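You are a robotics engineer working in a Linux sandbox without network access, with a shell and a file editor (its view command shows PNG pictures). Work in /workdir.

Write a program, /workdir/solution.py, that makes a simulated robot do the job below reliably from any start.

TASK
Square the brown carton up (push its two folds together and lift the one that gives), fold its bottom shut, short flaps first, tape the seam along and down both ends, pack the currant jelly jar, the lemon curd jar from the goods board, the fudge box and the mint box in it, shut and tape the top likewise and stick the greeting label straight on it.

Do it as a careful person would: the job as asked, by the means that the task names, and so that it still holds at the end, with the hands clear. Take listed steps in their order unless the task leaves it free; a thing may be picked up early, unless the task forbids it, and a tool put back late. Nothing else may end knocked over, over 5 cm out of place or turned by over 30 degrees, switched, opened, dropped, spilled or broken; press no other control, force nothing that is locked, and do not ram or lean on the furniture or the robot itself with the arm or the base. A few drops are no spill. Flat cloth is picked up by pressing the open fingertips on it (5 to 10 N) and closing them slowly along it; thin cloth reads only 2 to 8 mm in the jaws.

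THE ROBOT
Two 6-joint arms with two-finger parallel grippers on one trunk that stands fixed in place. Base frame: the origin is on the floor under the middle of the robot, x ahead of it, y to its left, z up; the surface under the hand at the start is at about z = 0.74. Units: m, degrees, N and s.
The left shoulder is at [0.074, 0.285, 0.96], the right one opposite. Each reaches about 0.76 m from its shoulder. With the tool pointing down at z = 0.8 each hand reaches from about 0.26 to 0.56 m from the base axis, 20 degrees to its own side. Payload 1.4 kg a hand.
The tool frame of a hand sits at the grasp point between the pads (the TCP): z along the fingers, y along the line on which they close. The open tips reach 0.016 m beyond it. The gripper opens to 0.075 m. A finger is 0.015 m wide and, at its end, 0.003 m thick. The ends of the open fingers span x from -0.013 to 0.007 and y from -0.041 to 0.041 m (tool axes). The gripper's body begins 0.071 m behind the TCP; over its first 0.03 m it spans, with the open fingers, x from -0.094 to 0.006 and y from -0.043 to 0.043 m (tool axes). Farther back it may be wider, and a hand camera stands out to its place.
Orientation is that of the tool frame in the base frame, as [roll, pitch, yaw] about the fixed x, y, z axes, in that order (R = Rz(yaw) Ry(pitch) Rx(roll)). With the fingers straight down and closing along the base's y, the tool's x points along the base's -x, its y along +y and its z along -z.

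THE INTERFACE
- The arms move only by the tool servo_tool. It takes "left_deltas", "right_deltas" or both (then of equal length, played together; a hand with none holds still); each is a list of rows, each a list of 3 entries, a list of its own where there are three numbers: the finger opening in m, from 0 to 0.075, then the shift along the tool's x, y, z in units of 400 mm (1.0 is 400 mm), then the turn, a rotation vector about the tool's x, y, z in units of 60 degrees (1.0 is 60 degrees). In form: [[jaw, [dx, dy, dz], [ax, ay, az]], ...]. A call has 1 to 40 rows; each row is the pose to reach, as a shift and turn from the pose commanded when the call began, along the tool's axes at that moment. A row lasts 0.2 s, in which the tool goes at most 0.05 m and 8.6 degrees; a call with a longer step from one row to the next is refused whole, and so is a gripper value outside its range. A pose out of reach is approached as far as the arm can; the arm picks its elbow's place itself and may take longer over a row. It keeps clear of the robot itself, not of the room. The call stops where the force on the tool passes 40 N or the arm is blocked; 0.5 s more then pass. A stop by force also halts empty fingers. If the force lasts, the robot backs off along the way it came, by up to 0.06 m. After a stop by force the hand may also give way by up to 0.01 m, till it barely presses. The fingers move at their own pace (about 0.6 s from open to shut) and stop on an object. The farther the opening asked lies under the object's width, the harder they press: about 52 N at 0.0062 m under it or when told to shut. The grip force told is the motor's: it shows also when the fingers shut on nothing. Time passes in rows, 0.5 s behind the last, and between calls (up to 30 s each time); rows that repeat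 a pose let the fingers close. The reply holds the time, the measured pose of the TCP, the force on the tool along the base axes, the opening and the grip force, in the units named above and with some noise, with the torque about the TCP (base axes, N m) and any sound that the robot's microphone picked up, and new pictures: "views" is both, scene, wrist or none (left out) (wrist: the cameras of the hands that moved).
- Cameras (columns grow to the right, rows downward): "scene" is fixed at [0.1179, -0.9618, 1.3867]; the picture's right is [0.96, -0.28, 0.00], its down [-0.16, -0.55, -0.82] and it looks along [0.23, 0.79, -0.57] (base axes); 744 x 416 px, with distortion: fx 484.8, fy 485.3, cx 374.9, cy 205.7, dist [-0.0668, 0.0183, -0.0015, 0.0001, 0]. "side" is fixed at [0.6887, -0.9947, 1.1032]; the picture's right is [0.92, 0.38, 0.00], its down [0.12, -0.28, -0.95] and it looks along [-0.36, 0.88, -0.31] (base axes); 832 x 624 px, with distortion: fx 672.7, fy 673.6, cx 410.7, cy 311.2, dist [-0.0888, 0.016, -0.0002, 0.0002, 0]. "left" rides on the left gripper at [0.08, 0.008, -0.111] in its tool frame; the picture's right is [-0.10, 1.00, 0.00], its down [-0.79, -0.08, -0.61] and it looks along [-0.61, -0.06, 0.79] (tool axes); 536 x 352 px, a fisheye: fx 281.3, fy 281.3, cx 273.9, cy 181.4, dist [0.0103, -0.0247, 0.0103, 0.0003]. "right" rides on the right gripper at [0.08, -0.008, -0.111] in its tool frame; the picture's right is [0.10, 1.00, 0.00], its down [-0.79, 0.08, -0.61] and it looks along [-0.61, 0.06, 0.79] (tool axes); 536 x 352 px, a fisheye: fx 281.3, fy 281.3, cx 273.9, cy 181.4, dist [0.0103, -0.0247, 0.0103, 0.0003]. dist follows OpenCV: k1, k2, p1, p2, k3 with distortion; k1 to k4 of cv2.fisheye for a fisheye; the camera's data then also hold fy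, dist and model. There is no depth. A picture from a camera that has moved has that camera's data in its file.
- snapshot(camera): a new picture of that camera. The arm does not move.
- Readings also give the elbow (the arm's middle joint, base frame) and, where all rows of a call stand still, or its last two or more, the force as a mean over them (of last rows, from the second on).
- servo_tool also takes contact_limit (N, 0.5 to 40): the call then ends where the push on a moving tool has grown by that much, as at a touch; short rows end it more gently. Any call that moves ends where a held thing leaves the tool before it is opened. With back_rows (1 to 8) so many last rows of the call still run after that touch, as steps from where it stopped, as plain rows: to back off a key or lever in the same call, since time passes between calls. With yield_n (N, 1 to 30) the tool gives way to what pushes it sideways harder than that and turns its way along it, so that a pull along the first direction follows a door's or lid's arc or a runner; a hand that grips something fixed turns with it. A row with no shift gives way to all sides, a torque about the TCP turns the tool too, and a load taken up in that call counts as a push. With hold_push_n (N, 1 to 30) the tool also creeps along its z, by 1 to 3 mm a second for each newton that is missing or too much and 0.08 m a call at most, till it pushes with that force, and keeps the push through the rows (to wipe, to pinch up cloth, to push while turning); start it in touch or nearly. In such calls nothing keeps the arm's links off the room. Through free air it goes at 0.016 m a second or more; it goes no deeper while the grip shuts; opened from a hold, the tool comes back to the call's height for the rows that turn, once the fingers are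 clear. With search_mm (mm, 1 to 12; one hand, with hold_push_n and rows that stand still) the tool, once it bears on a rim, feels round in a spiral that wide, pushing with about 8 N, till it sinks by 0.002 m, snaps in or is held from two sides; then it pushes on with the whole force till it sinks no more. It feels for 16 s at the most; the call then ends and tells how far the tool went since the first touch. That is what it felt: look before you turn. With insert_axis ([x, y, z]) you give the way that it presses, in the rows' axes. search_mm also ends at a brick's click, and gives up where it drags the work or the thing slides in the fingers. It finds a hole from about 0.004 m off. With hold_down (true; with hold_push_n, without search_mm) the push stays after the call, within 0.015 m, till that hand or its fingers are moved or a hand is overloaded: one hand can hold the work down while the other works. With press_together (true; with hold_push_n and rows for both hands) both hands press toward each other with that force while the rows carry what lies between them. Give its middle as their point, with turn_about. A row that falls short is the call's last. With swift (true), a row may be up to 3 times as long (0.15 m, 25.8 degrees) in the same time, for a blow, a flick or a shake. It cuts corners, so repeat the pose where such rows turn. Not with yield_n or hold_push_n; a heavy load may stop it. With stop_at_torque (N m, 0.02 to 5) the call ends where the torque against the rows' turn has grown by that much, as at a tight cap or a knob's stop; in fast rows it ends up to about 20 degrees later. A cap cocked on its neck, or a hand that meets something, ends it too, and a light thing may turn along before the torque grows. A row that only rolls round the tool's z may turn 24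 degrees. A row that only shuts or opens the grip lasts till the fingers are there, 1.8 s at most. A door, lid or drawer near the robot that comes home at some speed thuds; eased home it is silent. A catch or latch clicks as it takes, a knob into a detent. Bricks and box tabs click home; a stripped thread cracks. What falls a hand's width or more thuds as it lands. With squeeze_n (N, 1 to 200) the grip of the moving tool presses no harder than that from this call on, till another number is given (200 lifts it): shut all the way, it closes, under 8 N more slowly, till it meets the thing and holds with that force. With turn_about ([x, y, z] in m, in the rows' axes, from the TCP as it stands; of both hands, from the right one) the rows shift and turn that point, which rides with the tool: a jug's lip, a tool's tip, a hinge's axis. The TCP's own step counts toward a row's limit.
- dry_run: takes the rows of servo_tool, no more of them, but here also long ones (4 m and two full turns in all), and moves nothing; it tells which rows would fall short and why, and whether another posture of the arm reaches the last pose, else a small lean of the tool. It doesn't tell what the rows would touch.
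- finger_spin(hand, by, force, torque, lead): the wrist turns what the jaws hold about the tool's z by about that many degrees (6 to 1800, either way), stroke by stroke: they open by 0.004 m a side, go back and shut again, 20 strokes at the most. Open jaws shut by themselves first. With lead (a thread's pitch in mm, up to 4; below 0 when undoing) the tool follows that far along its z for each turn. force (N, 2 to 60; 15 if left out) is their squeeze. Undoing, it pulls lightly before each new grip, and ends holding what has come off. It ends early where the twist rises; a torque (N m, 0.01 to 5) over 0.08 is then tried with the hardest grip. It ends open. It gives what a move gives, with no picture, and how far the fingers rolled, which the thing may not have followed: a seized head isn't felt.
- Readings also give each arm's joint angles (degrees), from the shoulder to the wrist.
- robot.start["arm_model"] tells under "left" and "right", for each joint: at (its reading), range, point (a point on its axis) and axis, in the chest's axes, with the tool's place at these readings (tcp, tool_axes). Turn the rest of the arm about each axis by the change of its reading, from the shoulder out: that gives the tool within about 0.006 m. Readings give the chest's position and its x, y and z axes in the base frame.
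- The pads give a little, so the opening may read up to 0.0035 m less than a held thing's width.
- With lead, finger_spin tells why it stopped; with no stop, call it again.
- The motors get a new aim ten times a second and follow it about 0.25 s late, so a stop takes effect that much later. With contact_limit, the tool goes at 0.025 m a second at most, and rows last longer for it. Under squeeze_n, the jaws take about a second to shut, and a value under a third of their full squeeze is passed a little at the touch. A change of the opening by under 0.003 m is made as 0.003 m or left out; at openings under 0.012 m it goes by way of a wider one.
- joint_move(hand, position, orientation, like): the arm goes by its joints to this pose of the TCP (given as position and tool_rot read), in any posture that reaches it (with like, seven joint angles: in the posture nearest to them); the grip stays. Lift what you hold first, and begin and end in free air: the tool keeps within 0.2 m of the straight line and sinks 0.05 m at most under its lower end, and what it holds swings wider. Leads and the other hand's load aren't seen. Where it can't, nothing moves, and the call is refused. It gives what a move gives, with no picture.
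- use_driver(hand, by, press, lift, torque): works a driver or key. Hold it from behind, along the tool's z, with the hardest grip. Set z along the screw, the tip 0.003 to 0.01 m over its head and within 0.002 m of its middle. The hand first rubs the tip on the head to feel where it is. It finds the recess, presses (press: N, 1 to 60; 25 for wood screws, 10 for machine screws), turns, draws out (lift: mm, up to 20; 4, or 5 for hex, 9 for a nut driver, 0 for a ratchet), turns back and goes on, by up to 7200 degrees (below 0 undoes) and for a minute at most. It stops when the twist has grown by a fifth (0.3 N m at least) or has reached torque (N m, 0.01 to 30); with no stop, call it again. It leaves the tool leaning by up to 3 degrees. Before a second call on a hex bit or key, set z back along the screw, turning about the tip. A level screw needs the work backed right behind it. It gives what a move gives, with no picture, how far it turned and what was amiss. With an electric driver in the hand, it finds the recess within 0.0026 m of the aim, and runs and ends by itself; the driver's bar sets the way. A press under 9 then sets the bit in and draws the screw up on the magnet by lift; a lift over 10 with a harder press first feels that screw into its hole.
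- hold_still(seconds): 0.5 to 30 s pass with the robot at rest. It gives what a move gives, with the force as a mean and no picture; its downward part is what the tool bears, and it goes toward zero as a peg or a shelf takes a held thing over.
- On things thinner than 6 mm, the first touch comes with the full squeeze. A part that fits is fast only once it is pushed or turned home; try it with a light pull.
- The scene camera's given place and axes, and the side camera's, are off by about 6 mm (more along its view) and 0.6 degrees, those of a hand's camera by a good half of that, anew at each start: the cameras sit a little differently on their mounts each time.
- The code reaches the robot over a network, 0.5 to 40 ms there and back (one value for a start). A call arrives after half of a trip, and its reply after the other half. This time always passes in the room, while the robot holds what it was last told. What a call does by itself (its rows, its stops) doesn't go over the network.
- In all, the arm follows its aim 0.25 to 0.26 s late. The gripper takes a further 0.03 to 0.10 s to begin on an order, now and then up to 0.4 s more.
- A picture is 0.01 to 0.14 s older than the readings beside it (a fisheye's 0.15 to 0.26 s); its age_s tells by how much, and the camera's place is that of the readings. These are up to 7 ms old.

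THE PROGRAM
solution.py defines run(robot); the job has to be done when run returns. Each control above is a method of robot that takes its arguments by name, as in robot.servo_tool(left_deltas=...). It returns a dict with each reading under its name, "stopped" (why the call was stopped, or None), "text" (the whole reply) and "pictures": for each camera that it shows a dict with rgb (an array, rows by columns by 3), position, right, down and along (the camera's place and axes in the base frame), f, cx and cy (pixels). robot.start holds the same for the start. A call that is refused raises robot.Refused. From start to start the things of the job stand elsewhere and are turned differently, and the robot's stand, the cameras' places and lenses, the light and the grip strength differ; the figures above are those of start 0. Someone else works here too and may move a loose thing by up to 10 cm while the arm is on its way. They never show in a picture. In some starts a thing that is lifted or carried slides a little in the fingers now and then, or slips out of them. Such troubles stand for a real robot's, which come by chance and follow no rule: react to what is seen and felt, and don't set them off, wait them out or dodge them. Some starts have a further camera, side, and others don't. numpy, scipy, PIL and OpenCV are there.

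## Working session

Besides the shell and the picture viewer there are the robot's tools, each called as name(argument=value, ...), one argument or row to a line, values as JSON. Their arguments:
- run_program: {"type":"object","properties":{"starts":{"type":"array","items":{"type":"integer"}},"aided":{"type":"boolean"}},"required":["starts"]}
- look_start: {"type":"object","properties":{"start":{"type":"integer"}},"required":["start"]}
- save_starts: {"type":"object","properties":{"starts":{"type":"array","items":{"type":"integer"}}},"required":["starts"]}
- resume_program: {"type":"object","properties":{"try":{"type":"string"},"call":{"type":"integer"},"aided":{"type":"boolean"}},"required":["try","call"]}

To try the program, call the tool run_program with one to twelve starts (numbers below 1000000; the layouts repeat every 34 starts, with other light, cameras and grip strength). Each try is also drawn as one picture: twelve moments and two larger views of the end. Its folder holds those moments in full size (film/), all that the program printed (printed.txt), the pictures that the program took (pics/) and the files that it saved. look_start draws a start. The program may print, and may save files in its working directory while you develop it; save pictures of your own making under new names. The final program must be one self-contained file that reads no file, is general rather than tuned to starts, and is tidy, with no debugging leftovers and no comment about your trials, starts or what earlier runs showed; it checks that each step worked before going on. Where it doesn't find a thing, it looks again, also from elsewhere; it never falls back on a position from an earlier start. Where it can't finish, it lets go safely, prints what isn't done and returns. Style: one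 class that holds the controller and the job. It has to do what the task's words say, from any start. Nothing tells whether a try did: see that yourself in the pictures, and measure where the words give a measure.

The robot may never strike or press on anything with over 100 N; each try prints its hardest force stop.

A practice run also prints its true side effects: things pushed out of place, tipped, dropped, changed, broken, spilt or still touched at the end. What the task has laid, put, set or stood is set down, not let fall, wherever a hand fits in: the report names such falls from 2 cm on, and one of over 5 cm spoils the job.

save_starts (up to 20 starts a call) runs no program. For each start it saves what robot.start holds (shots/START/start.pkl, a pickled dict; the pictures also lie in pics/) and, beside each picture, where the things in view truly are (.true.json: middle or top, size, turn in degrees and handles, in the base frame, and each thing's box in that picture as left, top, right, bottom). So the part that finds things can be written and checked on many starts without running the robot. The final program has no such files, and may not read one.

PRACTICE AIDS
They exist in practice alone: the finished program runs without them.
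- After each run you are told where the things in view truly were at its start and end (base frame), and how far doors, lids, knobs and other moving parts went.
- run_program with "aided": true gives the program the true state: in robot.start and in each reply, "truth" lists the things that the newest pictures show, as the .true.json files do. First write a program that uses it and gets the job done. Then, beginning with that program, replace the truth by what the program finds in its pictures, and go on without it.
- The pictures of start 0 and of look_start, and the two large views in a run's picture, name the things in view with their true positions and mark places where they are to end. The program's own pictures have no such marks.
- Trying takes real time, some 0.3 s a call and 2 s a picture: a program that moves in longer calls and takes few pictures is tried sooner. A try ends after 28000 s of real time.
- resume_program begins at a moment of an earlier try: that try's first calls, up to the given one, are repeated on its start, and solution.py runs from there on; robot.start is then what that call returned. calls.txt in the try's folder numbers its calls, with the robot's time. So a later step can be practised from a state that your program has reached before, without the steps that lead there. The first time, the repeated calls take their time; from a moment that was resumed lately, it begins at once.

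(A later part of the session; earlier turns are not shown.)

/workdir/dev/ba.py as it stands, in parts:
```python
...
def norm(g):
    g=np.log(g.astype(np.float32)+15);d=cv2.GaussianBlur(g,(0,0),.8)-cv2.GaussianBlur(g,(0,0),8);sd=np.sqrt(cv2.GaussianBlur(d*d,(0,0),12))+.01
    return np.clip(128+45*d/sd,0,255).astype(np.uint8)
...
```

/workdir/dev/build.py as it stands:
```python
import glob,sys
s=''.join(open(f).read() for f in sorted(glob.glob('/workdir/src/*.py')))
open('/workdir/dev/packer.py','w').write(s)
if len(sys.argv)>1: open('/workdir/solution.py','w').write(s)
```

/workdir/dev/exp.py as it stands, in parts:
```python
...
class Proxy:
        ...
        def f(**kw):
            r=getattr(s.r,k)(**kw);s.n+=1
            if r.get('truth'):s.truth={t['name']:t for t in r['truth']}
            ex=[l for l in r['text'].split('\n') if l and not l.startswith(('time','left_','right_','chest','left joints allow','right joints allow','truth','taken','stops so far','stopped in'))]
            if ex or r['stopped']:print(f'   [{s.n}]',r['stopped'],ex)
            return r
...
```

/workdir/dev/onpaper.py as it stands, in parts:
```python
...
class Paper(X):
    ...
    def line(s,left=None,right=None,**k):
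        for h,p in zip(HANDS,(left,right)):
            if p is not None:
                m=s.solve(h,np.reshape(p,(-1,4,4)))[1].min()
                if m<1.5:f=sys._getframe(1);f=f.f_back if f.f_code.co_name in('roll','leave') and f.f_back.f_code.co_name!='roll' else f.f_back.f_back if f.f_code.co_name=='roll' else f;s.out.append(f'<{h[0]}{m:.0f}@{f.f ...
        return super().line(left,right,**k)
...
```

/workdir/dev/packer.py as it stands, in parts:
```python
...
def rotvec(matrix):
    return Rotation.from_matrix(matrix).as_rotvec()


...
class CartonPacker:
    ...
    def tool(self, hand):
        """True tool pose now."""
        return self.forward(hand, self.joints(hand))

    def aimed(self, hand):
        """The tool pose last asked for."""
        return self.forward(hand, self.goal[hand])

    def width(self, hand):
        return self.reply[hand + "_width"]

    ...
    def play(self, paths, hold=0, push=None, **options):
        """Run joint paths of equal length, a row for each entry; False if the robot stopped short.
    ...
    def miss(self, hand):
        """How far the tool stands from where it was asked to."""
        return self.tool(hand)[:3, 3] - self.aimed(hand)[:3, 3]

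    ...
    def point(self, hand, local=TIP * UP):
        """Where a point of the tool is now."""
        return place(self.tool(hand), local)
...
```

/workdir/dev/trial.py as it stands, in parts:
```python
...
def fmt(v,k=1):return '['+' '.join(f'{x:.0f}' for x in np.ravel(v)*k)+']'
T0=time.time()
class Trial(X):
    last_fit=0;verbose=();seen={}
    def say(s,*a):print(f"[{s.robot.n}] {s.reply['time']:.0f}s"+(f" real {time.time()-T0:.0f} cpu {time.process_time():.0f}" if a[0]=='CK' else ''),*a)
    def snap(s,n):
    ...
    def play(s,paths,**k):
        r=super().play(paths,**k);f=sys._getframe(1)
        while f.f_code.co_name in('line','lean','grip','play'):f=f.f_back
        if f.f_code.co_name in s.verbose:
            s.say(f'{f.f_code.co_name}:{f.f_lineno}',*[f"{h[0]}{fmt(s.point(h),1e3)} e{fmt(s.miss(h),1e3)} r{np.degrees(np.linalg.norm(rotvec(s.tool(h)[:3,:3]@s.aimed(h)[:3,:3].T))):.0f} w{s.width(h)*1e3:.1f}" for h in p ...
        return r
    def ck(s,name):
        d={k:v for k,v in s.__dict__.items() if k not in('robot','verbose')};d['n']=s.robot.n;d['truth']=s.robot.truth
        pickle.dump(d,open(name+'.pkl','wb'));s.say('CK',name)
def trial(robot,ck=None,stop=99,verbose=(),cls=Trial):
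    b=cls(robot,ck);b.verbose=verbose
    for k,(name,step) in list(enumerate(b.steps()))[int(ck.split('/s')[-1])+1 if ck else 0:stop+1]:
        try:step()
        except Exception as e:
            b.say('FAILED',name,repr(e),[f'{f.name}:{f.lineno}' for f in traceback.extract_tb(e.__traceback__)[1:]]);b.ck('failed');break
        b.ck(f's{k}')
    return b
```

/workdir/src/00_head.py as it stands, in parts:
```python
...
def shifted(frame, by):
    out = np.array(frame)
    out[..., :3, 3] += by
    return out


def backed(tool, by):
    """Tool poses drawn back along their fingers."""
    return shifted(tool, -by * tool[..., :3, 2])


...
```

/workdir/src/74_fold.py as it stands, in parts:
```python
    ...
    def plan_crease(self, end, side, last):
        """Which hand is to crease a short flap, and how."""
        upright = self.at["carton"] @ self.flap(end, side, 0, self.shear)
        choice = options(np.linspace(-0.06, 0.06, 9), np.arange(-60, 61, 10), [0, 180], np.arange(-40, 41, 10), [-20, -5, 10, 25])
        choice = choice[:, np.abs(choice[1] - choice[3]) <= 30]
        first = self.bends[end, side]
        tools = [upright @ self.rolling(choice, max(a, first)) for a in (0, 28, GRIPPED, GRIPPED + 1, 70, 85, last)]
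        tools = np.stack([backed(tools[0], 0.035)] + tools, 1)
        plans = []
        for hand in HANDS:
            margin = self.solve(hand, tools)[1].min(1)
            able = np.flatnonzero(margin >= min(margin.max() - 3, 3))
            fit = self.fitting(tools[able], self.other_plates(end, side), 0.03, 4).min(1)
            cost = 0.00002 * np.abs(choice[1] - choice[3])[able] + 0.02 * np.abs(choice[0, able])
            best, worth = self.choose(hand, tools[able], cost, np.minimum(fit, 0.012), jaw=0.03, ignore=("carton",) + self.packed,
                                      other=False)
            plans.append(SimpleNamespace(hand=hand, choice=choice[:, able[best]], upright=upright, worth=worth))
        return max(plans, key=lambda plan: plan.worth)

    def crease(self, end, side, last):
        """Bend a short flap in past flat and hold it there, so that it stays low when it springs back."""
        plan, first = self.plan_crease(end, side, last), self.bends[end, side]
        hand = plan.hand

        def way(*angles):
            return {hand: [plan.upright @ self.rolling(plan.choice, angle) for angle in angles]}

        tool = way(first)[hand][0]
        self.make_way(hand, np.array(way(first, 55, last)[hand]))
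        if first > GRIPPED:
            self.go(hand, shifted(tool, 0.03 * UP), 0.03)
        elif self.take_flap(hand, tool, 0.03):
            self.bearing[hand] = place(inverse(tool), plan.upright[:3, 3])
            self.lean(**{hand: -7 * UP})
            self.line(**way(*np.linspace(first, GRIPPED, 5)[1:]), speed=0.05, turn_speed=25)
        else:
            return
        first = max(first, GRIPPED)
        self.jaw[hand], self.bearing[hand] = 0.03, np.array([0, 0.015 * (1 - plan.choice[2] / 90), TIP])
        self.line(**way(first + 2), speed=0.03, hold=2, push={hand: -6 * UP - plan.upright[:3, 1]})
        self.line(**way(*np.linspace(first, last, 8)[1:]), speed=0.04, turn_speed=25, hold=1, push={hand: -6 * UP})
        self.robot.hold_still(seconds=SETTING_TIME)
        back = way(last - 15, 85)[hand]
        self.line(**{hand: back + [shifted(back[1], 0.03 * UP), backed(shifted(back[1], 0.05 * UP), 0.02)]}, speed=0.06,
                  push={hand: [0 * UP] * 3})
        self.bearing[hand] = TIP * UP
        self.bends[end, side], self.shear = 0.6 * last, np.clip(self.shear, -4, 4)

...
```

```bash
cd /workdir; cat dev/exp.py; cat src/40_cal.py | head -60
```

```text
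"development harness: logs calls, checkpoints state, prints truth"
import os,sys,pickle,subprocess
exec(open('/workdir/dev/build.py').read().replace('len(sys.argv)>1','False'))
from packer import *
np.set_printoptions(precision=4,suppress=True,linewidth=170)
HZ=dict(front=.051,back=.051,left=.047,right=.047)
CACHE={}
class Proxy:
    def __init__(s,robot,n=0): s.r=robot;s.start=robot.start;s.Refused=getattr(robot,'Refused',Exception);s.n=n;s.truth={}
    def __getattr__(s,k):
        if k.startswith('__'):raise AttributeError(k)
        def f(**kw):
            r=getattr(s.r,k)(**kw);s.n+=1
            if r.get('truth'):s.truth={t['name']:t for t in r['truth']}
            ex=[l for l in r['text'].split('\n') if l and not l.startswith(('time','left_','right_','chest','left joints allow','right joints allow','truth','taken','stops so far','stopped in'))]
            if ex or r['stopped']:print(f'   [{s.n}]',r['stopped'],ex)
            return r
        return f
class Fake:
    def __init__(s,n): s.start=pickle.load(open(f'/workdir/shots/{n}/start.pkl','rb'))
class X(CartonPacker):
    def __init__(s,robot,ck=None):
        super().__init__(Proxy(robot))
        if ck:
            d=pickle.load(open('/workdir/runs/'+ck+'.pkl','rb'));s.robot.n=d.pop('n');s.robot.truth=d.pop('truth',{});s.__dict__.update(d)
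            for o in s.obstacles.values():o.__dict__.setdefault('seamless',())
        else:
            s.robot.truth={t['name']:t for t in robot.start.get('truth',[])}
    def ck(s,name):
        d={k:v for k,v in s.__dict__.items() if k not in('robot','box')};d['n']=s.robot.n;d['truth']=s.robot.truth
        pickle.dump(d,open(name+'.pkl','wb'));print('CK',name,'call',s.robot.n,'t',s.reply['time'])
    def rep(s,tag='',hs=HANDS):
        o=f"[{s.robot.n}] {s.reply['time']:.0f}s {tag}"
        for h in hs:
            T=s.tool(h);A=s.aimed(h);t=place(T,[0,0,TIP])
            o+=f" |{h[0]} tip{t.round(3)} e{((t-place(A,[0,0,TIP]))*1000).round(0)} r{np.degrees(rotvec(T[:3,:3]@A[:3,:3].T)).round(0)} F{np.round(s.reply[h+'_ft_force'])} w{s.width(h)*1000:.1f}"
        print(o.replace('. ',' ').replace('.]',']').replace('  ',' ').replace('  ',' '))
    def state(s,c='scene'):
        v=s.snap(c);o=''
        for n,t in sorted(s.robot.truth.items()):
            if n=='brown carton':o=f"C{t['centre']} yaw{t['yaw']} tilt{t['tilt']} "+o
            elif 'now' in t:o+=' '+''.join(w[0] if w!='back' else 'K' for w in n.split()[2:])+f"={t['now']:.0f}"
            elif 'gun' in n:o+=f" gun{t['centre']} {t['yaw']} {t['tilt']}"
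        print('     ',o);return v
    # ------------------------------------------------------------------ calibration

    def survey(self):
        """Pictures of the table from both hands in many postures."""
        views = [self.view(name, picture) for name, picture in self.reply["pictures"].items()]
        unseen = [block(pose([0.6, 0, TABLE]), [0.9, 2, 0.21]), block(pose([0.8, 0, 0.9]), [0.4, 2, 0.3])]
        for hand in HANDS[::-1]:
            self.go(hand, self.forward(hand, np.radians(SURVEY[hand][0])), 0, extra=unseen)
        for postures in zip(*SURVEY.values()):
            if not self.sweep({h: [self.goal[h], np.radians(q)] for h, q in zip(HANDS, postures)}, hold=3):
                raise Unfinished("an arm was stopped while looking round")
            views += [self.snap(hand) for hand in HANDS]
        return views

    def features(self, view):
        """Corner features of a picture as taken and as flattened onto the table: (rays, descriptors) each."""
        grey = cv2.cvtColor(view.rgb, cv2.COLOR_RGB2GRAY)
        sift, step = cv2.SIFT_create(1500, contrastThreshold=0.02), 0.0015
        points = self.grid(pose(TABLE * UP), (0.15, 1.0), (-0.8, 0.5), step)
        flat, seen = self.resample(view, points, grey)
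        seen &= unit(points - view.frame[:3, 3])[..., 2] < -0.45
        flat = np.log(flat.astype(np.float32) + 15)
        flat = cv2.GaussianBlur(flat, (0, 0), 0.8) - cv2.GaussianBlur(flat, (0, 0), 8)
        flat = np.clip(128 + 45 * flat / (np.sqrt(cv2.GaussianBlur(flat * flat, (0, 0), 12)) + 0.01), 0, 255)
        found = []
        for image, mask in ((grey, view.mask), (flat.astype(np.uint8), seen.astype(np.uint8))):
            keys, descriptors = sift.detectAndCompute(image, cv2.erode(mask, np.ones((7, 7))))
            if len(keys) < 3:
                found.append(None)
                continue
            uv = np.array([key.pt for key in keys]) - 0.25
            rays = self.rays(view, uv) if image is grey else unit(
                points[0, 0] + np.c_[uv[:, 1], uv[:, 0], 0 * uv[:, 0]] * step - view.frame[:3, 3])
            found.append((rays @ view.frame[:3, :3], descriptors))
        return found

    def matches(self, views):
        """The view and the ray (camera axes) of every feature, and the pairs of features that look alike."""
        owners, rays, kinds, count = [], [], ([], []), 0
        for k, view in enumerate(views):
            for kind, found in zip(kinds, self.features(view)):
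                if found is not None:
                    kind.append((view.frame[:3, 3], count, found[1]))
                    owners += [k] * len(found[0])
                    rays.append(found[0])
                    count += len(found[0])
        pairs = []
        for kind in kinds:
            for (here, first, a), (there, second, b) in itertools.combinations(kind, 2):
                if np.linalg.norm(here - there) > 0.03:
                    unlike = 1 - unit(a) @ unit(b).T
                    best, runner_up = np.partition(unlike, 1, axis=1)[:, :2].T
                    sure = np.flatnonzero(best < 0.52 * runner_up)
                    pairs.append(np.c_[first + sure, second + unlike[sure].argmin(1)])
        return np.array(owners), np.vstack(rays), np.vstack(pairs)

    @staticmethod
    def crossing(origins, rays, track):
        """For each track the point nearest to all its rays."""
        across = np.eye(3) - rays[:, :, None] * rays[:, None]
```

```bash
cd /workdir; python3 - <<'E'
import re
p='src/74_fold.py';s=open(p).read()
s=s.replace("""        tools = np.stack([backed(tools[0], 0.035)] + tools, 1)
        plans = []""","""        tools = np.stack([backed(tools[0], 0.035)] + tools + [shifted(tools[-2], 0.025 * UP)], 1)
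        plans = []""")
s=s.replace("""        self.line(**{hand: back + [shifted(back[1], 0.03 * UP), backed(shifted(back[1], 0.05 * UP), 0.02)]}, speed=0.06,
                  push={hand: [0 * UP] * 3})
""","""        self.line(**{hand: back + [shifted(back[1], 0.025 * UP)]}, speed=0.06, push={hand: [0 * UP] * 3})
""")
open(p,'w').write(s)
E
export OMP_NUM_THREADS=1; (python3 dev/onpaper.py 0 1 2 6 10 > tmp/p1.txt 2>&1 &) ; python3 dev/onpaper.py 18 23 27 32 > tmp/p2.txt 2>&1; sleep 20; cat tmp/p1.txt tmp/p2.txt
```

```text
0 | drag squa6 | carrR10 | creaR11 creaR7 hold8 long12 long12 | gunR12 gunR12 shut12 stea24 | pinc8 pinc12 | packR8 | packR3 | packR-6 | packR-5 | pinc3 creaR12 creaR0 hold8 long-13 long4 | gunR12 shut12 stea25 | labeL6 | gunR12 | | 862s/63s
1 | drag squa8 | carrR10 | creaR8 creaR7 hold8 long12 long12 | gunR12 gunR12 shut12 stea11 | pinc10 pinc12 | packR8 | packR3 | packL6 packR3 | packL8 packR-5 | creaR12 creaR0 hold8 long11 long12 | gunR12 shut12 stea11 | labeL6 | gunR12 | | 876s/118s
2 | squa8 | carrR10 | creaR8 creaR7 hold8 long12 long12 | gunR12 gunR12 shut12 stea10 | pinc11 pinc12 | packR8 | packL8 packR1 | packL8 packR-4 | packL8 packR-5 | creaR12 creaR0 hold8 long9 long12 | gunR12 shut12 stea13 | labeL6 | gunR12 | | 875s/77s
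6 | drag squa4 | carrR10 | creaR8 creaR7 hold8 long12 long12 | gunR12 gunR12 shut12 stea19 | pinc12 pinc12 | packR8 | packL8 packR1 | packR3 | packL8 packR-8 | creaR12 creaR0 hold8 long1 long12 | gunR12 shut12 stea18 | labeL6 | gunR12 | | 883s/61s
18 | drag drag squa6 | carrR10 | creaR8 creaR7 hold8 long12 long12 | gunR12 gunR11 shut12 stea22 | pinc12 pinc12 | packR8 | packL8 packR1 | packL8 packR3 | packL8 packR-5 | creaR12 creaR0 hold8 long-3 long12 | gunR11 shut12 stea20 | labeL6 <r1@2037> <r1@2044> <r1@2040> | gunR12 | | 907s/81s
23 | drag squa8 | carrL10 carrR10 | creaR8 creaR7 hold8 long12 long12 | gunR12 gunR12 shut12 stea10 | pinc11 pinc12 | packR8 | packL8 packR1 | packL8 packR3 | packL8 packR-5 | creaR12 creaR0 hold8 long9 long12 | gunR12 shut12 stea15 | labeL6 | gunR12 | | 930s/110s
27 | squa8 | carrR10 | creaR8 creaR7 hold8 long12 long12 | gunR12 gunR12 shut12 stea16 | pinc12 pinc12 | packR8 | packR1 | packL7 packR3 | packL8 packR-5 | creaR12 creaR0 hold8 long6 long12 | gunR12 shut12 stea20 | labeL6 | gunR12 | | 866s/62s
32 | squa8 | carrR10 | creaR8 creaR7 hold8 long12 long12 | gunR12 gunR12 shut12 stea22 | pinc12 pinc12 | packL4 | packL8 packR1 | packL8 packR2 | packL7 packR-5 | creaR12 creaR0 hold8 long-3 long12 | gunR12 shut12 stea20 | labeL6 <r1@2037> <r1@2044> <r1@2040> | gunR12 | | 870s/81s
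```

```bash
cd /workdir; cat tmp/p1.txt | tail -1; python3 - <<'E'
p='dev/trial.py';s=open(p).read()
s=s.replace("""    def say(s,*a):print(f"[{s.robot.n}] {s.reply['time']:.0f}s"+(f" real {time.time()-T0:.0f} cpu {time.process_time():.0f}" if a[0]=='CK' else ''),*a)""",
"""    def say(s,*a,quiet=False):
        a=(f"[{s.robot.n}] {s.reply['time']:.0f}s"+(f" real {time.time()-T0:.0f} cpu {time.process_time():.0f}" if a[0]=='CK' else ''),*a)
        print(*a,file=open('log.txt','a'))
        if not quiet:print(*a)""")
s=s.replace("""        if f.f_code.co_name in s.verbose:
            s.say(f'{f.f_code.co_name}:{f.f_lineno}',*[f"{h[0]}{fmt(s.point(h),1e3)} e{fmt(s.miss(h),1e3)} r{np.degrees(np.linalg.norm(rotvec(s.tool(h)[:3,:3]@s.aimed(h)[:3,:3].T))):.0f} w{s.width(h)*1e3:.1f}" for h in paths])
""","""        while f.f_code.co_name in('sweep','go','roll','dab') :f=f.f_back
        s.say(f'{f.f_code.co_name}:{f.f_lineno}',*[f"{h[0]}{fmt(s.point(h),1e3)} e{fmt(s.miss(h),1e3)} r{np.degrees(np.linalg.norm(rotvec(s.tool(h)[:3,:3]@s.aimed(h)[:3,:3].T))):.0f} w{s.width(h)*1e3:.1f}" for h in paths],*s.sounds[heard:],'' if r else 'STOP '+str(s.reply['stopped']),quiet=r and f.f_code.co_name not in s.verbose)
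""")
s=s.replace("""        r=super().play(paths,**k);f=sys._getframe(1)""","""        heard=len(s.sounds);r=super().play(paths,**k);f=sys._getframe(1)""")
s=s.replace("""        pickle.dump(d,open(name+'.pkl','wb'));s.say('CK',name)""","""        pickle.dump(d,open(name+'.pkl','wb'));s.say('CK',name,quiet=True)""")
s=s.replace("""    b=cls(robot,ck);b.verbose=verbose""","""    import shutil;shutil.copy('/workdir/dev/packer.py','packer_copy.txt');b=cls(robot,ck);b.verbose=verbose""")
open(p,'w').write(s)
p='dev/exp.py';s=open(p).read()
s=s.replace("""if ex or r['stopped']:print(f'   [{s.n}]',r['stopped'],ex)""","""if ex or r['stopped']:print(f'   [{s.n}]',r['stopped'],ex,file=open('log.txt','a'))""")
open(p,'w').write(s)
E
cat > solution.py <<'E'
import sys;sys.path.insert(0,'/workdir/dev')
from trial import *
def run(robot):
    trial(robot)
E
ps aux | grep onpaper | head -3
```

```text
6 | drag squa4 | carrR10 | creaR8 creaR7 hold8 long12 long12 | gunR12 gunR12 shut12 stea19 | pinc12 pinc12 | packR8 | packL8 packR1 | packR3 | packL8 packR-8 | creaR12 creaR0 hold8 long1 long12 | gunR12 shut12 stea18 | labeL6 | gunR12 | | 883s/61s
agent     9711  0.0  0.0   4320  2696 ?        S    10:11   0:00 grep onpaper
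```

```bash
cd /workdir; kill -INT 9588; sleep 2; tail -30 tmp/p1.txt | cut -c1-200 | grep -v '\^' | head -30
```

```text
0 | drag squa6 | carrR10 | creaR11 creaR7 hold8 long12 long12 | gunR12 gunR12 shut12 stea24 | pinc8 pinc12 | packR8 | packR3 | packR-6 | packR-5 | pinc3 creaR12 creaR0 hold8 long-13 long4 | gunR12 shu
1 | drag squa8 | carrR10 | creaR8 creaR7 hold8 long12 long12 | gunR12 gunR12 shut12 stea11 | pinc10 pinc12 | packR8 | packR3 | packL6 packR3 | packL8 packR-5 | creaR12 creaR0 hold8 long11 long12 | gun
2 | squa8 | carrR10 | creaR8 creaR7 hold8 long12 long12 | gunR12 gunR12 shut12 stea10 | pinc11 pinc12 | packR8 | packL8 packR1 | packL8 packR-4 | packL8 packR-5 | creaR12 creaR0 hold8 long9 long12 | g
6 | drag squa4 | carrR10 | creaR8 creaR7 hold8 long12 long12 | gunR12 gunR12 shut12 stea19 | pinc12 pinc12 | packR8 | packL8 packR1 | packR3 | packL8 packR-8 | creaR12 creaR0 hold8 long1 long12 | gunR
```

run_program(
  starts=[3,2,27,0],
  aided=true,
)

```text
start 3: the program ran to its end; ended at 335 s after 130 calls; force stops 0; side effects: visit carton front bottom is still touched; picture: runs/071_start3/film.png
truly, at the start (base frame, m): brown carton middle [0.469, -0.156, 0.742], turned -86.0 degrees; currant jelly jar middle [0.5, 0.061, 0.784], turned 170.0 degrees; brown carton inside top [0.425, -0.159, 0.818], turned -86.0 degrees; lemon curd jar middle [0.411, 0.077, 0.784], turned 170.0 degrees; fudge box middle [0.516, 0.155, 0.769], turned 170.0 degrees; mint box middle [0.427, 0.17, 0.769], turned 170.0 degrees; greeting label middle [0.71, 0.081, 0.815], turned -79.0 degrees; brown carton left bottom flap middle [0.382, -0.132, 0.748], turned to 0.0 degrees (shut 90.0, open 0.0); brown carton front bottom flap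 middle [0.38, -0.162, 0.742], turned to 0.0 degrees (shut 90.0, open 0.0); brown carton left wall middle [0.467, -0.126, 0.748], turned to 2.0 degrees (shut 90.0, open 0.0); brown carton back bottom flap middle [0.391, -0.312, 0.751], turned to 0.0 degrees (shut 90.0, open 0.0); brown carton right bottom flap middle [0.397, -0.341, 0.744], turned to -0.0 degrees (shut 90.0, open 0.0); brown carton left top flap middle [0.552, -0.12, 0.748], turned to 0.0 degrees (shut 90.0, open 0.0); goods board middle [0.463, 0.115, 0.744], turned 170.0 degrees; brown carton back wall middle [0.479, -0.305, 0.751], turned to 178.0 degrees (shut 90.0, open 0.0); brown carton front top flap middle [0.558, -0.15, 0.742], turned to 0.0 degrees (shut 90.0, open 0.0)
truly, at the end (base frame, m): brown carton middle [0.511, 0.019, 0.998], turned 153.0 degrees; currant jelly jar middle [0.498, 0.075, 0.784], turned 176.0 degrees; brown carton inside top [0.455, -0.042, 0.967], turned 153.0 degrees; lemon curd jar middle [0.412, 0.093, 0.784], turned 165.0 degrees; fudge box middle [0.516, 0.155, 0.769], turned 170.0 degrees; mint box middle [0.427, 0.171, 0.769], turned 170.0 degrees; greeting label middle [0.71, 0.081, 0.815], turned -79.0 degrees; brown carton right bottom flap middle [0.408, -0.021, 1.009], turned to 89.1 degrees (shut 90.0, open 0.0); brown carton right wall middle [0.383, 0.035, 1.009], turned to 91.9 degrees (shut 90.0, open 0.0); brown carton front bottom flap middle [0.482, -0.048, 1.004], turned to 68.5 degrees (shut 90.0, open 0.0); brown carton right top flap middle [0.389, 0.11, 0.97], turned to 1.3 degrees (shut 90.0, open 0.0); brown carton back bottom flap middle [0.401, -0.106, 0.933], turned to -1.5 degrees (shut 90.0, open 0.0); brown carton back wall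 middle [0.408, -0.027, 0.893], turned to 88.1 degrees (shut 90.0, open 0.0); brown carton left bottom flap middle [0.504, -0.072, 0.926], turned to 87.6 degrees (shut 90.0, open 0.0); brown carton front top flap middle [0.516, 0.098, 0.956], turned to 1.1 degrees (shut 90.0, open 0.0); brown carton back top flap middle [0.413, 0.052, 0.853], turned to -0.4 degrees (shut 90.0, open 0.0)
truly, parts that move: brown carton left bottom flap turns from 90 (shut) to 0 (open) degrees: 0 at the start, -9.1 to 131.8 on the way, 87.6 at the end; brown carton front bottom flap turns from 90 (shut) to 0 (open) degrees: 0 at the start, -10.3 to 74.6 on the way, 68.5 at the end; brown carton left wall turns from 90 (shut) to 0 (open) degrees: 2 at the start, 2 to 133.4 on the way, 87.4 at the end; brown carton back bottom flap turns from 90 (shut) to 0 (open) degrees: 0 at the start, -1.5 to 0.2 on the way, -1.5 at the end; brown carton right bottom flap turns from 90 (shut) to 0 (open) degrees: -0 at the start, -1.1 to 132.2 on the way, 89.1 at the end; brown carton left top flap turns from 90 (shut) to 0 (open) degrees: 0 at the start, 0 to 0 on the way, 0 at the end; brown carton back wall turns from 90 (shut) to 0 (open) degrees: 178 at the start, 46.6 to 178 on the way, 88.1 at the end; brown carton front top flap turns from 90 (shut) to 0 (open) degrees: 0 at the start, 0 to 1.6 on the way, 1.1 at the end
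[29] 36s flat [478 -233 746] -86 err [3 -2 -0] [-0 -0 0] shear 88/88 fit 0.00 
[58] 128s inspect(2) [479 -182 815] -87 err [3 -2 0] [-0 0 -1] shear 17/18 fit 0.78 
[73] 173s inspect(2) [454 -178 867] 127 err [4 -1 1] [-0 0 -1] shear 16/16 fit 0.70 
[89] 223s inspect(2) [468 -164 867] 117 err [3 -1 1] [0 -0 -0] shear 2/3 fit 0.77 bl88/87
[104] 270s inspect(2) [469 -165 867] 117 err [3 -1 1] [0 -0 -0] shear 2/3 fit 0.80 bl88/79 br80/80
[113] 290s fold_long:1634 l[448 -84 936] e[-1 -1 -0] r0 w2.6 STOP stopped in row 7 (left hand): the arm was blocked; the commanded pose is now the measured one
[130] 335s inspect(7) [469 -165 867] 117 err [9 -161 -78] [-62 13 -14] shear 2/-2 fit 0.15 bl84/88 br84/89 bf44/68
[130] 335s FAILED folding its bottom Unfinished('the carton is not as it should be') ['<lambda>:2058', 'fold:1655', 'inspect:38', 'inspect:1247']

start 2: the program ran to its end; ended at 205 s after 81 calls; force stops 0; side effects: none; picture: runs/071_start2/film.png
truly, at the start (base frame, m): brown carton middle [0.469, -0.221, 0.742], turned -98.0 degrees; currant jelly jar middle [0.504, 0.144, 0.784], turned -90.0 degrees; brown carton inside top [0.425, -0.214, 0.818], turned -98.0 degrees; lemon curd jar middle [0.503, 0.054, 0.784], turned -90.0 degrees; fudge box middle [0.409, 0.144, 0.769], turned -90.0 degrees; mint box middle [0.408, 0.054, 0.769], turned -90.0 degrees; greeting label middle [0.635, 0.065, 0.815], turned -111.0 degrees; brown carton left bottom flap middle [0.389, -0.178, 0.748], turned to 0.0 degrees (shut 90.0, open 0.0); brown carton front bottom flap middle [0.381, -0.207, 0.742], turned to 0.0 degrees (shut 90.0, open 0.0); brown carton left wall middle [0.473, -0.191, 0.748], turned to 2.0 degrees (shut 90.0, open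 0.0); brown carton back bottom flap middle [0.359, -0.356, 0.751], turned to 0.0 degrees (shut 90.0, open 0.0); brown carton right bottom flap middle [0.358, -0.386, 0.744], turned to -0.0 degrees (shut 90.0, open 0.0); goods board middle [0.456, 0.099, 0.744], turned -90.0 degrees; brown carton back wall middle [0.447, -0.369, 0.751], turned to 178.0 degrees (shut 90.0, open 0.0); brown carton left top flap middle [0.557, -0.203, 0.748], turned to 0.0 degrees (shut 90.0, open 0.0); brown carton front top flap middle [0.557, -0.234, 0.742], turned to 0.0 degrees (shut 90.0, open 0.0)
truly, at the end (base frame, m): brown carton middle [0.38, -0.276, 0.742], turned -146.0 degrees; currant jelly jar middle [0.504, 0.144, 0.784], turned -90.0 degrees; brown carton inside top [0.355, -0.239, 0.818], turned -146.0 degrees; lemon curd jar middle [0.503, 0.054, 0.784], turned -90.0 degrees; fudge box middle [0.409, 0.144, 0.769], turned -90.0 degrees; mint box middle [0.408, 0.054, 0.769], turned -90.0 degrees; greeting label middle [0.635, 0.065, 0.815], turned -111.0 degrees; brown carton back bottom flap middle [0.267, -0.245, 0.874], turned to 0.3 degrees (shut 90.0, open 0.0); brown carton back wall middle [0.316, -0.319, 0.874], turned to 120.7 degrees (shut 90.0, open 0.0); brown carton right bottom flap middle [0.213, -0.286, 0.807], turned to 1.3 degrees (shut 90.0, open 0.0); brown carton back top flap middle [0.366, -0.392, 0.874], turned to -0.0 degrees (shut 90.0, open 0.0); brown carton left bottom flap middle [0.389, -0.168, 0.809], turned to 0.5 degrees (shut 90.0, open 0.0); brown carton right wall middle [0.259, -0.357, 0.807], turned to 59.3 degrees (shut 90.0, open 0.0); goods board middle [0.456, 0.099, 0.744], turned -90.0 degrees; brown carton left wall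 middle [0.436, -0.238, 0.809], turned to 59.3 degrees (shut 90.0, open 0.0); brown carton front bottom flap middle [0.33, -0.202, 0.742], turned to 0.3 degrees (shut 90.0, open 0.0)
truly, parts that move: brown carton left bottom flap turns from 90 (shut) to 0 (open) degrees: 0 at the start, -3.3 to 2.9 on the way, 0.5 at the end; brown carton front bottom flap turns from 90 (shut) to 0 (open) degrees: 0 at the start, -0.1 to 1.1 on the way, 0.3 at the end; brown carton left wall turns from 90 (shut) to 0 (open) degrees: 2 at the start, 2 to 133.8 on the way, 59.3 at the end; brown carton back bottom flap turns from 90 (shut) to 0 (open) degrees: 0 at the start, -1.2 to 0.4 on the way, 0.3 at the end; brown carton right bottom flap turns from 90 (shut) to 0 (open) degrees: -0 at the start, -1.1 to 5.6 on the way, 1.3 at the end; brown carton back wall turns from 90 (shut) to 0 (open) degrees: 178 at the start, 46.2 to 178 on the way, 120.7 at the end; brown carton left top flap turns from 90 (shut) to 0 (open) degrees: 0 at the start, 0 to 0 on the way, 0 at the end; brown carton front top flap turns from 90 (shut) to 0 (open) degrees: 0 at the start, 0 to 1.1 on the way, 1 at the end
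[29] 35s flat [457 -293 746] -98 err [-1 2 -0] [-0 0 0] shear 88/88 fit 0.00 
[58] 127s inspect(2) [467 -240 815] -99 err [-1 2 -0] [0 -0 0] shear 17/17 fit 0.67 
[81] 205s lookout:1109 r[279 -229 1018] e[-0 0 0] r0 w0.0 STOP stopped in row 7 (right hand): the held thing left the tool; the commanded pose is now the measured one
[81] 205s inspect(6) [450 -180 867] 120 err [102 185 -26] [-5 38 82] shear 7/37 fit 0.17 
[81] 205s FAILED standing it bottom up Unfinished('the right arm was stopped on its way') ['<lambda>:2057', 'bring:1505', 'carry:1486', 'inspect:38', 'inspect:1243', 'lookout:1109', 'go:571']

start 27: the program ran to its end; ended at 573 s after 228 calls; force stops 0; side effects: none; picture: runs/071_start27/film.png
truly, at the start (base frame, m): brown carton middle [0.479, -0.176, 0.742], turned -99.0 degrees; currant jelly jar middle [0.366, 0.055, 0.784], turned 92.0 degrees; brown carton inside top [0.435, -0.169, 0.818], turned -99.0 degrees; lemon curd jar middle [0.364, 0.145, 0.784], turned 92.0 degrees; fudge box middle [0.461, 0.058, 0.769], turned 92.0 degrees; mint box middle [0.459, 0.148, 0.769], turned 92.0 degrees; greeting label middle [0.61, 0.105, 0.815], turned -98.0 degrees; brown carton front bottom flap middle [0.391, -0.163, 0.742], turned to 0.0 degrees (shut 90.0, open 0.0); brown carton left bottom flap middle [0.399, -0.133, 0.748], turned to 0.0 degrees (shut 90.0, open 0.0); brown carton back bottom flap middle [0.368, -0.311, 0.751], turned to 0.0 degrees (shut 90.0, open 0.0); brown carton left wall middle [0.483, -0.146, 0.748], turned to 2.0 degrees (shut 90.0, open 0.0); brown carton right bottom flap middle [0.368, -0.341, 0.744], turned to -0.0 degrees (shut 90.0, open 0.0); brown carton back wall middle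 [0.456, -0.324, 0.751], turned to 178.0 degrees (shut 90.0, open 0.0); brown carton right wall middle [0.452, -0.354, 0.744], turned to 2.0 degrees (shut 90.0, open 0.0); brown carton left top flap middle [0.567, -0.159, 0.748], turned to 0.0 degrees (shut 90.0, open 0.0); brown carton front top flap middle [0.567, -0.189, 0.742], turned to 0.0 degrees (shut 90.0, open 0.0)
truly, at the end (base frame, m): brown carton middle [0.587, -0.006, 0.866], turned 131.0 degrees; currant jelly jar middle [0.371, 0.086, 0.784], turned 109.0 degrees; brown carton inside top [0.529, -0.056, 0.911], turned 131.0 degrees; lemon curd jar middle [0.342, 0.171, 0.784], turned 109.0 degrees; fudge box middle [0.453, 0.127, 0.769], turned 122.0 degrees; mint box middle [0.433, 0.201, 0.769], turned 108.0 degrees; greeting label middle [0.61, 0.105, 0.815], turned -98.0 degrees; brown carton right bottom flap middle [0.483, -0.004, 0.915], turned to 86.9 degrees (shut 90.0, open 0.0); brown carton back bottom flap middle [0.489, -0.089, 0.945], turned to 42.2 degrees (shut 90.0, open 0.0); brown carton front bottom flap middle [0.564, -0.026, 0.941], turned to 52.0 degrees (shut 90.0, open 0.0); brown carton right wall middle [0.458, 0.025, 0.866], turned to 89.3 degrees (shut 90.0, open 0.0); brown carton back wall middle [0.47, -0.105, 0.866], turned to 90.7 degrees (shut 90.0, open 0.0); brown carton left bottom flap middle [0.574, -0.108, 0.915], turned to 87.6 degrees (shut 90.0, open 0.0); brown carton right top flap middle [0.459, 0.024, 0.782], turned to 1.3 degrees (shut 90.0, open 0.0); brown carton back top flap middle [0.471, -0.105, 0.778], turned to 1.7 degrees (shut 90.0, open 0.0); brown carton left wall middle [0.598, -0.137, 0.866], turned to 89.3 degrees (shut 90.0, open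 0.0)
truly, parts that move: brown carton front bottom flap turns from 90 (shut) to 0 (open) degrees: 0 at the start, -6.9 to 90.3 on the way, 52 at the end; brown carton left bottom flap turns from 90 (shut) to 0 (open) degrees: 0 at the start, -6.3 to 130.7 on the way, 87.6 at the end; brown carton back bottom flap turns from 90 (shut) to 0 (open) degrees: 0 at the start, -1.5 to 90.3 on the way, 42.2 at the end; brown carton left wall turns from 90 (shut) to 0 (open) degrees: 2 at the start, 2 to 135 on the way, 89.3 at the end; brown carton right bottom flap turns from 90 (shut) to 0 (open) degrees: -0 at the start, -0.1 to 131.5 on the way, 86.9 at the end; brown carton back wall turns from 90 (shut) to 0 (open) degrees: 178 at the start, 45 to 178 on the way, 90.7 at the end; brown carton right wall turns from 90 (shut) to 0 (open) degrees: 2 at the start, 2 to 135 on the way, 89.3 at the end; brown carton left top flap turns from 90 (shut) to 0 (open) degrees: 0 at the start, 0 to 0 on the way, 0 at the end
[29] 36s flat [462 -250 746] -98 err [-5 -0 -0] [-0 0 0] shear 88/88 fit 0.00 
[58] 124s inspect(2) [474 -196 816] -99 err [-4 -0 -0] [-0 -0 0] shear 15/15 fit 0.69 
[73] 170s inspect(2) [461 -165 867] 126 err [-6 -1 1] [0 -0 -0] shear 12/13 fit 0.57 
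[88] 226s inspect(2) [469 -154 867] 120 err [-6 -0 1] [0 -0 0] shear 2/3 fit 0.75 bl79/79
[103] 272s inspect(2) [470 -155 867] 120 err [-6 -0 1] [0 -0 -0] shear 2/3 fit 0.83 bl79/79 br80/79
[120] 317s inspect(2) [474 -153 867] 119 err [-6 1 1] [0 -0 -1] shear 2/3 fit 0.76 bl84/89 br84/84 bf45/45
[136] 364s inspect(2) [476 -152 867] 119 err [-5 -1 1] [0 -0 -0] shear 2/1 fit 0.57 bl84/87 br84/88 bf45/40 bb41/44
[145] 386s found tape gun [505 -550] err [-2 3] 1
[152] 400s found tape gun [505 -549] err [-2 3] 1
[170] 435s found tape gun [317 -548] err [-3 3] 1
[175] 440s found tape gun [317 -547] err [-3 4] 1
[228] 573s inspect(7) [476 -152 867] 119 err [-53 -96 1] [0 -0 -11] shear 2/1 fit 0.32 bl90/88 br90/87 bf90/52 bb90/42
[228] 573s FAILED taping its bottom Unfinished('the carton is not as it should be') ['<lambda>:2059', 'tape:1815', 'inspect:38', 'inspect:1247']

start 0: the program ran to its end; ended at 211 s after 93 calls; force stops 0; side effects: visit carton back bottom is still touched; picture: runs/071_start0/film.png
truly, at the start (base frame, m): brown carton middle [0.391, -0.289, 0.742], turned -108.0 degrees; currant jelly jar middle [0.303, 0.062, 0.784], turned -64.0 degrees; brown carton inside top [0.348, -0.275, 0.818], turned -108.0 degrees; lemon curd jar middle [0.342, -0.019, 0.784], turned -64.0 degrees; fudge box middle [0.217, 0.021, 0.769], turned -64.0 degrees; mint box middle [0.257, -0.06, 0.769], turned -64.0 degrees; greeting label middle [0.549, 0.003, 0.815], turned -98.0 degrees; goods board middle [0.28, 0.001, 0.744], turned -64.0 degrees; brown carton left bottom flap middle [0.319, -0.234, 0.748], turned to 0.0 degrees (shut 90.0, open 0.0); brown carton front bottom flap middle [0.306, -0.262, 0.742], turned to 0.0 degrees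 (shut 90.0, open 0.0); brown carton left wall middle [0.4, -0.261, 0.748], turned to 2.0 degrees (shut 90.0, open 0.0); brown carton back bottom flap middle [0.26, -0.404, 0.751], turned to 0.0 degrees (shut 90.0, open 0.0); brown carton back wall middle [0.344, -0.432, 0.751], turned to 178.0 degrees (shut 90.0, open 0.0); brown carton right bottom flap middle [0.254, -0.434, 0.744], turned to -0.0 degrees (shut 90.0, open 0.0); brown carton right wall middle [0.335, -0.461, 0.744], turned to 2.0 degrees (shut 90.0, open 0.0); brown carton left top flap middle [0.481, -0.287, 0.748], turned to 0.0 degrees (shut 90.0, open 0.0)
truly, at the end (base frame, m): brown carton middle [0.413, 0.032, 0.89], turned -121.0 degrees; currant jelly jar middle [0.302, 0.064, 0.784], turned -61.0 degrees; brown carton inside top [0.39, -0.029, 0.951], turned -121.0 degrees; lemon curd jar middle [0.342, 0.029, 0.784], turned -50.0 degrees; fudge box middle [0.217, 0.021, 0.769], turned -64.0 degrees; mint box middle [0.256, -0.057, 0.769], turned -60.0 degrees; greeting label middle [0.558, 0.0, 0.837], turned -98.0 degrees; brown carton back bottom flap middle [0.366, -0.091, 1.008], turned to 1.1 degrees (shut 90.0, open 0.0); brown carton left bottom flap middle [0.391, 0.034, 1.043], turned to 0.7 degrees (shut 90.0, open 0.0); brown carton back wall middle [0.447, -0.095, 0.971], turned to 91.5 degrees (shut 90.0, open 0.0); brown carton front bottom flap middle [0.333, 0.034, 0.928], turned to 0.1 degrees (shut 90.0, open 0.0); brown carton left wall middle [0.468, 0.031, 1.008], turned to 88.4 degrees (shut 90.0, open 0.0); brown carton right bottom flap middle [0.314, -0.092, 0.889], turned to -1.4 degrees (shut 90.0, open 0.0); brown carton right wall middle [0.391, -0.095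, 0.853], turned to 88.5 degrees (shut 90.0, open 0.0); brown carton back top flap middle [0.527, -0.097, 0.933], turned to 0.4 degrees (shut 90.0, open 0.0); brown carton left top flap middle [0.545, 0.028, 0.971], turned to 1.0 degrees (shut 90.0, open 0.0)
truly, parts that move: brown carton left bottom flap turns from 90 (shut) to 0 (open) degrees: 0 at the start, 0 to 0.8 on the way, 0.7 at the end; brown carton front bottom flap turns from 90 (shut) to 0 (open) degrees: 0 at the start, -0.3 to 0.7 on the way, 0.1 at the end; brown carton left wall turns from 90 (shut) to 0 (open) degrees: 2 at the start, 2 to 135 on the way, 88.4 at the end; brown carton back bottom flap turns from 90 (shut) to 0 (open) degrees: 0 at the start, -2.8 to 4.3 on the way, 1.1 at the end; brown carton back wall turns from 90 (shut) to 0 (open) degrees: 178 at the start, 45 to 178 on the way, 91.5 at the end; brown carton right bottom flap turns from 90 (shut) to 0 (open) degrees: -0 at the start, -2 to 5.4 on the way, -1.4 at the end; brown carton right wall turns from 90 (shut) to 0 (open) degrees: 2 at the start, 2 to 135 on the way, 88.5 at the end; brown carton left top flap turns from 90 (shut) to 0 (open) degrees: 0 at the start, 0 to 1.3 on the way, 1 at the end
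[29] 36s flat [375 -361 746] -108 err [7 -0 -0] [-0 0 0] shear 88/88 fit 0.00 
[41] 89s inspect(2) [410 -340 746] -113 err [8 1 -0] [-0 0 1] shear 88/88 fit 0.53 
[70] 143s inspect(2) [436 -288 816] -114 err [8 2 -1] [0 0 1] shear 15/14 fit 0.62 
[93] 211s inspect(7) [390 -225 867] -63 err [-40 -194 -63] [-44 55 72] shear 7/2 fit 0.14 
[93] 211s FAILED standing it bottom up Unfinished('the carton is not as it should be') ['<lambda>:2057', 'bring:1505', 'carry:1486', 'inspect:38', 'inspect:1247']
```

```bash
cd /workdir; tail -22 runs/071_start3/log.txt | cut -c1-170; echo; grep -A22 'CK s1' runs/071_start2/log.txt | cut -c1-170; echo;  grep -A16 'CK s1' runs/071_start0/log.txt | cut -c1-170
```

```text
[105] 272s fold_long:1615 r[450 -175 958] e[-1 -1 -1] r0 w74.6 
[106] 274s fold_long:1617 r[447 -175 906] e[-4 -1 -2] r1 w74.8 
[107] 279s take_flap:1453 l[480 -21 973] e[-0 1 -1] r0 w30.0 
[108] 280s take_flap:1455 l[500 -56 975] e[1 0 1] r0 w30.0 
[109] 282s take_flap:1459 l[499 -57 975] e[0 -0 1] r0 w2.6 
[110] 283s fold_long:1629 l[499 -57 976] e[0 -1 3] r1 w2.6 
[111] 286s fold_long:1630 l[464 -75 961] e[-1 -0 4] r1 w2.6 
[112] 287s fold_long:1632 r[422 -191 1011] e[1 -1 -2] r0 w74.6 
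   [113] stopped in row 7 (left hand): the arm was blocked; the commanded pose is now the measured one []
[113] 290s fold_long:1634 l[448 -84 936] e[-1 -1 -0] r0 w2.6 STOP stopped in row 7 (left hand): the arm was blocked; the commanded pose is now the measured one
[115] 307s fold_long:1636 l[464 -77 954] e[2 -1 -0] r1 w2.6 
[116] 308s leave:1467 l[464 -77 953] e[2 -1 -1] r1 w19.7 
[117] 310s leave:1468 l[440 -33 949] e[1 -1 -4] r1 w19.6 
[118] 313s lookout:1109 l[418 -58 1013] e[1 -14 -4] r2 w2.5 
[120] 315s lookout:1109 r[352 -205 1030] e[-0 -1 -1] r0 w0.0 
[122] 319s lookout:1109 l[412 -39 1030] e[0 -13 -11] r3 w2.5 
[124] 322s lookout:1109 r[421 -331 1027] e[-1 -0 -1] r0 w0.0 
[127] 329s lookout:1109 l[406 -23 1055] e[0 -15 -9] r3 w2.5 
[129] 335s lookout:1109 r[259 -168 1028] e[0 -1 -0] r0 w0.0 
[130] 335s inspect(7) [469 -165 867] 117 err [9 -161 -78] [-62 13 -14] shear 2/-2 fit 0.15 bl84/88 br84/89 bf44/68
[130] 335s FAILED folding its bottom Unfinished('the carton is not as it should be') ['<lambda>:2058', 'fold:1655', 'inspect:38', 'inspect:1247']
[130] 335s real 661 cpu 89 CK failed

[58] 127s real 299 cpu 58 CK s1
[59] 134s rest:604 l[369 442 966] e[-1 -2 -0] r0 w0.0 
[60] 141s take_flap:1453 r[356 -124 846] e[-0 0 1] r0 w59.9 
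[61] 142s take_flap:1455 r[380 -134 814] e[-3 -3 -2] r1 w59.9 
[63] 148s take_flap:1458 r[385 -129 818] e[2 2 2] r1 w3.0 
[64] 149s take_flap:1459 r[385 -129 818] e[2 2 3] r1 w2.6 
[65] 151s carry:1480 r[382 -132 857] e[-0 -1 1] r1 w2.6 
[66] 158s carry:1481 r[504 -273 982] e[0 -0 -2] r0 w2.6 
[67] 159s carry:1483 r[504 -272 968] e[1 0 4] r1 w2.6 
[68] 161s leave:1467 r[503 -272 964] e[-0 0 0] r0 w34.8 
[69] 162s leave:1468 r[472 -285 992] e[0 1 -1] r0 w34.8 
[70] 166s lookout:1109 l[351 -118 1033] e[-2 -1 -2] r0 w0.0 
[72] 169s lookout:1109 r[418 -270 1039] e[-0 1 -4] r1 w2.2 
[74] 177s lookout:1109 l[337 -109 1056] e[1 -0 -3] r1 w0.0 
[76] 179s lookout:1109 r[365 -320 1028] e[4 4 5] r2 w2.2 
[79] 203s lookout:1109 l[443 52 992] e[2 -0 -0] r0 w0.0 
   [81] stopped in row 7 (right hand): the held thing left the tool; the commanded pose is now the measured one []
[81] 205s lookout:1109 r[279 -229 1018] e[-0 0 0] r0 w0.0 STOP stopped in row 7 (right hand): the held thing left the tool; the commanded pose is now the measured one
[81] 205s inspect(6) [450 -180 867] 120 err [102 185 -26] [-5 38 82] shear 7/37 fit 0.17 
[81] 205s FAILED standing it bottom up Unfinished('the right arm was stopped on its way') ['<lambda>:2057', 'bring:1505', 'carry:1486', 'inspect:38', 'inspect:1243', 'loo
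[81] 205s real 478 cpu 86 CK failed

[70] 143s real 322 cpu 58 CK s1
[71] 146s rest:604 r[342 -493 965] e[-1 -0 -1] r0 w0.0 
[72] 156s take_flap:1453 l[329 -225 891] e[-2 -0 1] r0 w40.0 
[73] 157s take_flap:1455 l[335 -264 893] e[-0 1 2] r0 w40.0 
[74] 159s take_flap:1459 l[336 -265 891] e[0 -0 1] r0 w2.6 
[75] 160s carry:1480 l[336 -263 927] e[1 2 -3] r0 w2.6 
[76] 166s carry:1481 l[459 -198 992] e[-3 1 3] r0 w2.6 
[78] 169s carry:1483 l[462 -199 975] e[-0 -1 6] r1 w2.6 
[79] 171s leave:1467 l[462 -199 973] e[-0 -1 4] r1 w34.8 
[80] 172s leave:1468 l[445 -164 988] e[0 -0 -3] r0 w34.8 
[81] 176s lookout:1109 l[310 -97 1004] e[5 -7 10] r2 w2.2 
[83] 178s lookout:1109 r[282 -254 1028] e[-1 -1 1] r0 w0.0 
[85] 187s lookout:1109 l[354 -78 1032] e[-3 0 -13] r2 w2.2 
[87] 192s lookout:1109 r[349 -327 1063] e[1 -1 -1] r1 w0.0 
[90] 209s lookout:1109 l[353 -61 1057] e[-1 -1 -12] r2 w2.2 
[92] 211s lookout:1109 r[286 -290 1092] e[-0 2 2] r1 w0.0 
[93] 211s inspect(7) [390 -225 867] -63 err [-40 -194 -63] [-44 55 72] shear 7/2 fit 0.14 
```

```bash
cd /workdir; grep -A90 '^\[175\]' runs/071_start27/log.txt | cut -c1-150 | head -60; tail -12 tmp/p1.txt | cut -c1-200 | grep -v '\^' | grep -v '^[0-9]'
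```

```text
[175] 440s found tape gun [317 -547] err [-3 4] 1
[176] 442s reach_for:1143 r[234 -604 814] e[-1 1 1] r0 w50.3 
[177] 444s take_gun:1690 r[246 -598 755] e[-1 2 0] r0 w50.3 
[179] 448s take_gun:1692 r[247 -600 755] e[-1 0 1] r0 w21.8 
[180] 449s take_gun:1694 r[247 -598 793] e[-0 2 -2] r0 w21.8 
[181] 453s lay_tape:1760 l[448 -105 1003] e[-1 -1 4] r0 w74.9 
[182] 460s lay_tape:1761 r[556 -264 1067] e[-0 0 1] r0 w21.8 
[184] 464s lay_tape:1763 l[447 -103 946] e[-1 1 6] r0 w75.0 
[185] 466s lay_tape:1765 l[449 -105 925] e[0 -1 3] r1 w26.2 
[186] 467s lay_tape:1771 r[553 -255 1063] e[2 0 -3] r1 w21.8 
   [189] None ['heard: rip']
[189] 473s <genexpr>:1774 r[539 -233 1065] e[-2 5 -1] r2 w21.8 rip 
   [190] None ['heard: rip']
[190] 475s lay_tape:1775 r[536 -225 1116] e[-5 13 10] r4 w21.8 rip 
[191] 478s lay_tape:1777 r[530 -237 1093] e[-5 -10 -31] r6 w21.8 
[192] 483s lay_tape:1778 r[479 -173 1063] e[-4 -36 -57] r14 w21.8 
[193] 484s lay_tape:1779 l[457 -107 943] e[8 -3 10] r2 w26.2 
[194] 485s lay_tape:1780 l[440 -77 961] e[6 0 1] r1 w26.2 
   [195] None ['heard: snap']
[195] 490s lay_tape:1783 l[485 -59 963] e[-2 -6 22] r4 w0.0 snap 
[196] 491s lay_tape:1784 l[482 -60 955] e[-4 -6 35] r5 w0.0 
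[197] 492s lay_tape:1785 l[480 -63 932] e[-7 -9 12] r2 w0.0 
[199] 502s lay_tape:1786 r[386 1 1059] e[10 -52 -17] r17 w22.1 
[200] 504s lay_tape:1787 l[477 -61 932] e[-9 -7 12] r3 w0.0 r[380 25 1075] e[3 -29 -2] r11 w21.8 
[201] 508s lay_tape:1789 r[374 42 1075] e[7 -29 18] r10 w21.8 
[202] 511s <genexpr>:1790 r[377 35 1033] e[10 -35 18] r13 w21.8 
[203] 512s <genexpr>:1790 r[377 35 1031] e[10 -35 16] r14 w21.8 
[204] 514s <genexpr>:1790 r[381 22 1001] e[14 -47 -13] r17 w21.8 
[205] 517s lay_tape:1793 r[393 1 1027] e[11 -41 -10] r14 w21.8 
[206] 519s lay_tape:1796 r[376 55 1146] e[1 -1 1] r0 w21.8 
[207] 521s lay_tape:1798 l[479 -58 927] e[-7 -5 7] r2 w0.0 
[208] 522s lay_tape:1799 l[484 -55 948] e[-2 -2 3] r2 w0.0 
[209] 528s rest:604 l[358 441 968] e[-0 0 -1] r0 w0.0 
[211] 540s put_down:1704 r[248 -598 784] e[-2 3 -0] r1 w21.8 
[212] 541s put_down:1706 r[250 -601 758] e[-1 0 2] r0 w21.8 
[213] 543s put_down:1708 r[248 -602 753] e[-3 -0 -1] r1 w21.8 
[214] 544s leave:1467 r[248 -602 753] e[-2 -0 -1] r1 w49.8 
[215] 545s leave:1468 r[237 -605 811] e[-2 1 -2] r1 w49.8 
[216] 550s lookout:1109 l[394 -50 1018] e[0 -0 1] r0 w0.0 
[218] 556s lookout:1109 r[368 -207 1027] e[0 2 -0] r0 w0.0 
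[220] 560s lookout:1109 l[418 -14 1041] e[1 1 0] r0 w0.0 
[222] 562s lookout:1109 r[362 -237 1049] e[0 1 0] r0 w0.0 
[225] 567s lookout:1109 l[411 4 1065] e[-1 1 0] r0 w0.0 
[227] 573s lookout:1109 r[235 -101 957] e[-0 2 -1] r0 w0.0 
[228] 573s inspect(7) [476 -152 867] 119 err [-53 -96 1] [0 -0 -11] shear 2/1 fit 0.32 bl90/88 br90/87 bf90/52 bb90/42
[228] 573s FAILED taping its bottom Unfinished('the carton is not as it should be') ['<lambda>:2059', 'tape:1815', 'inspect:38', 'inspect:1247']
[228] 573s real 1070 cpu 97 CK failed
```

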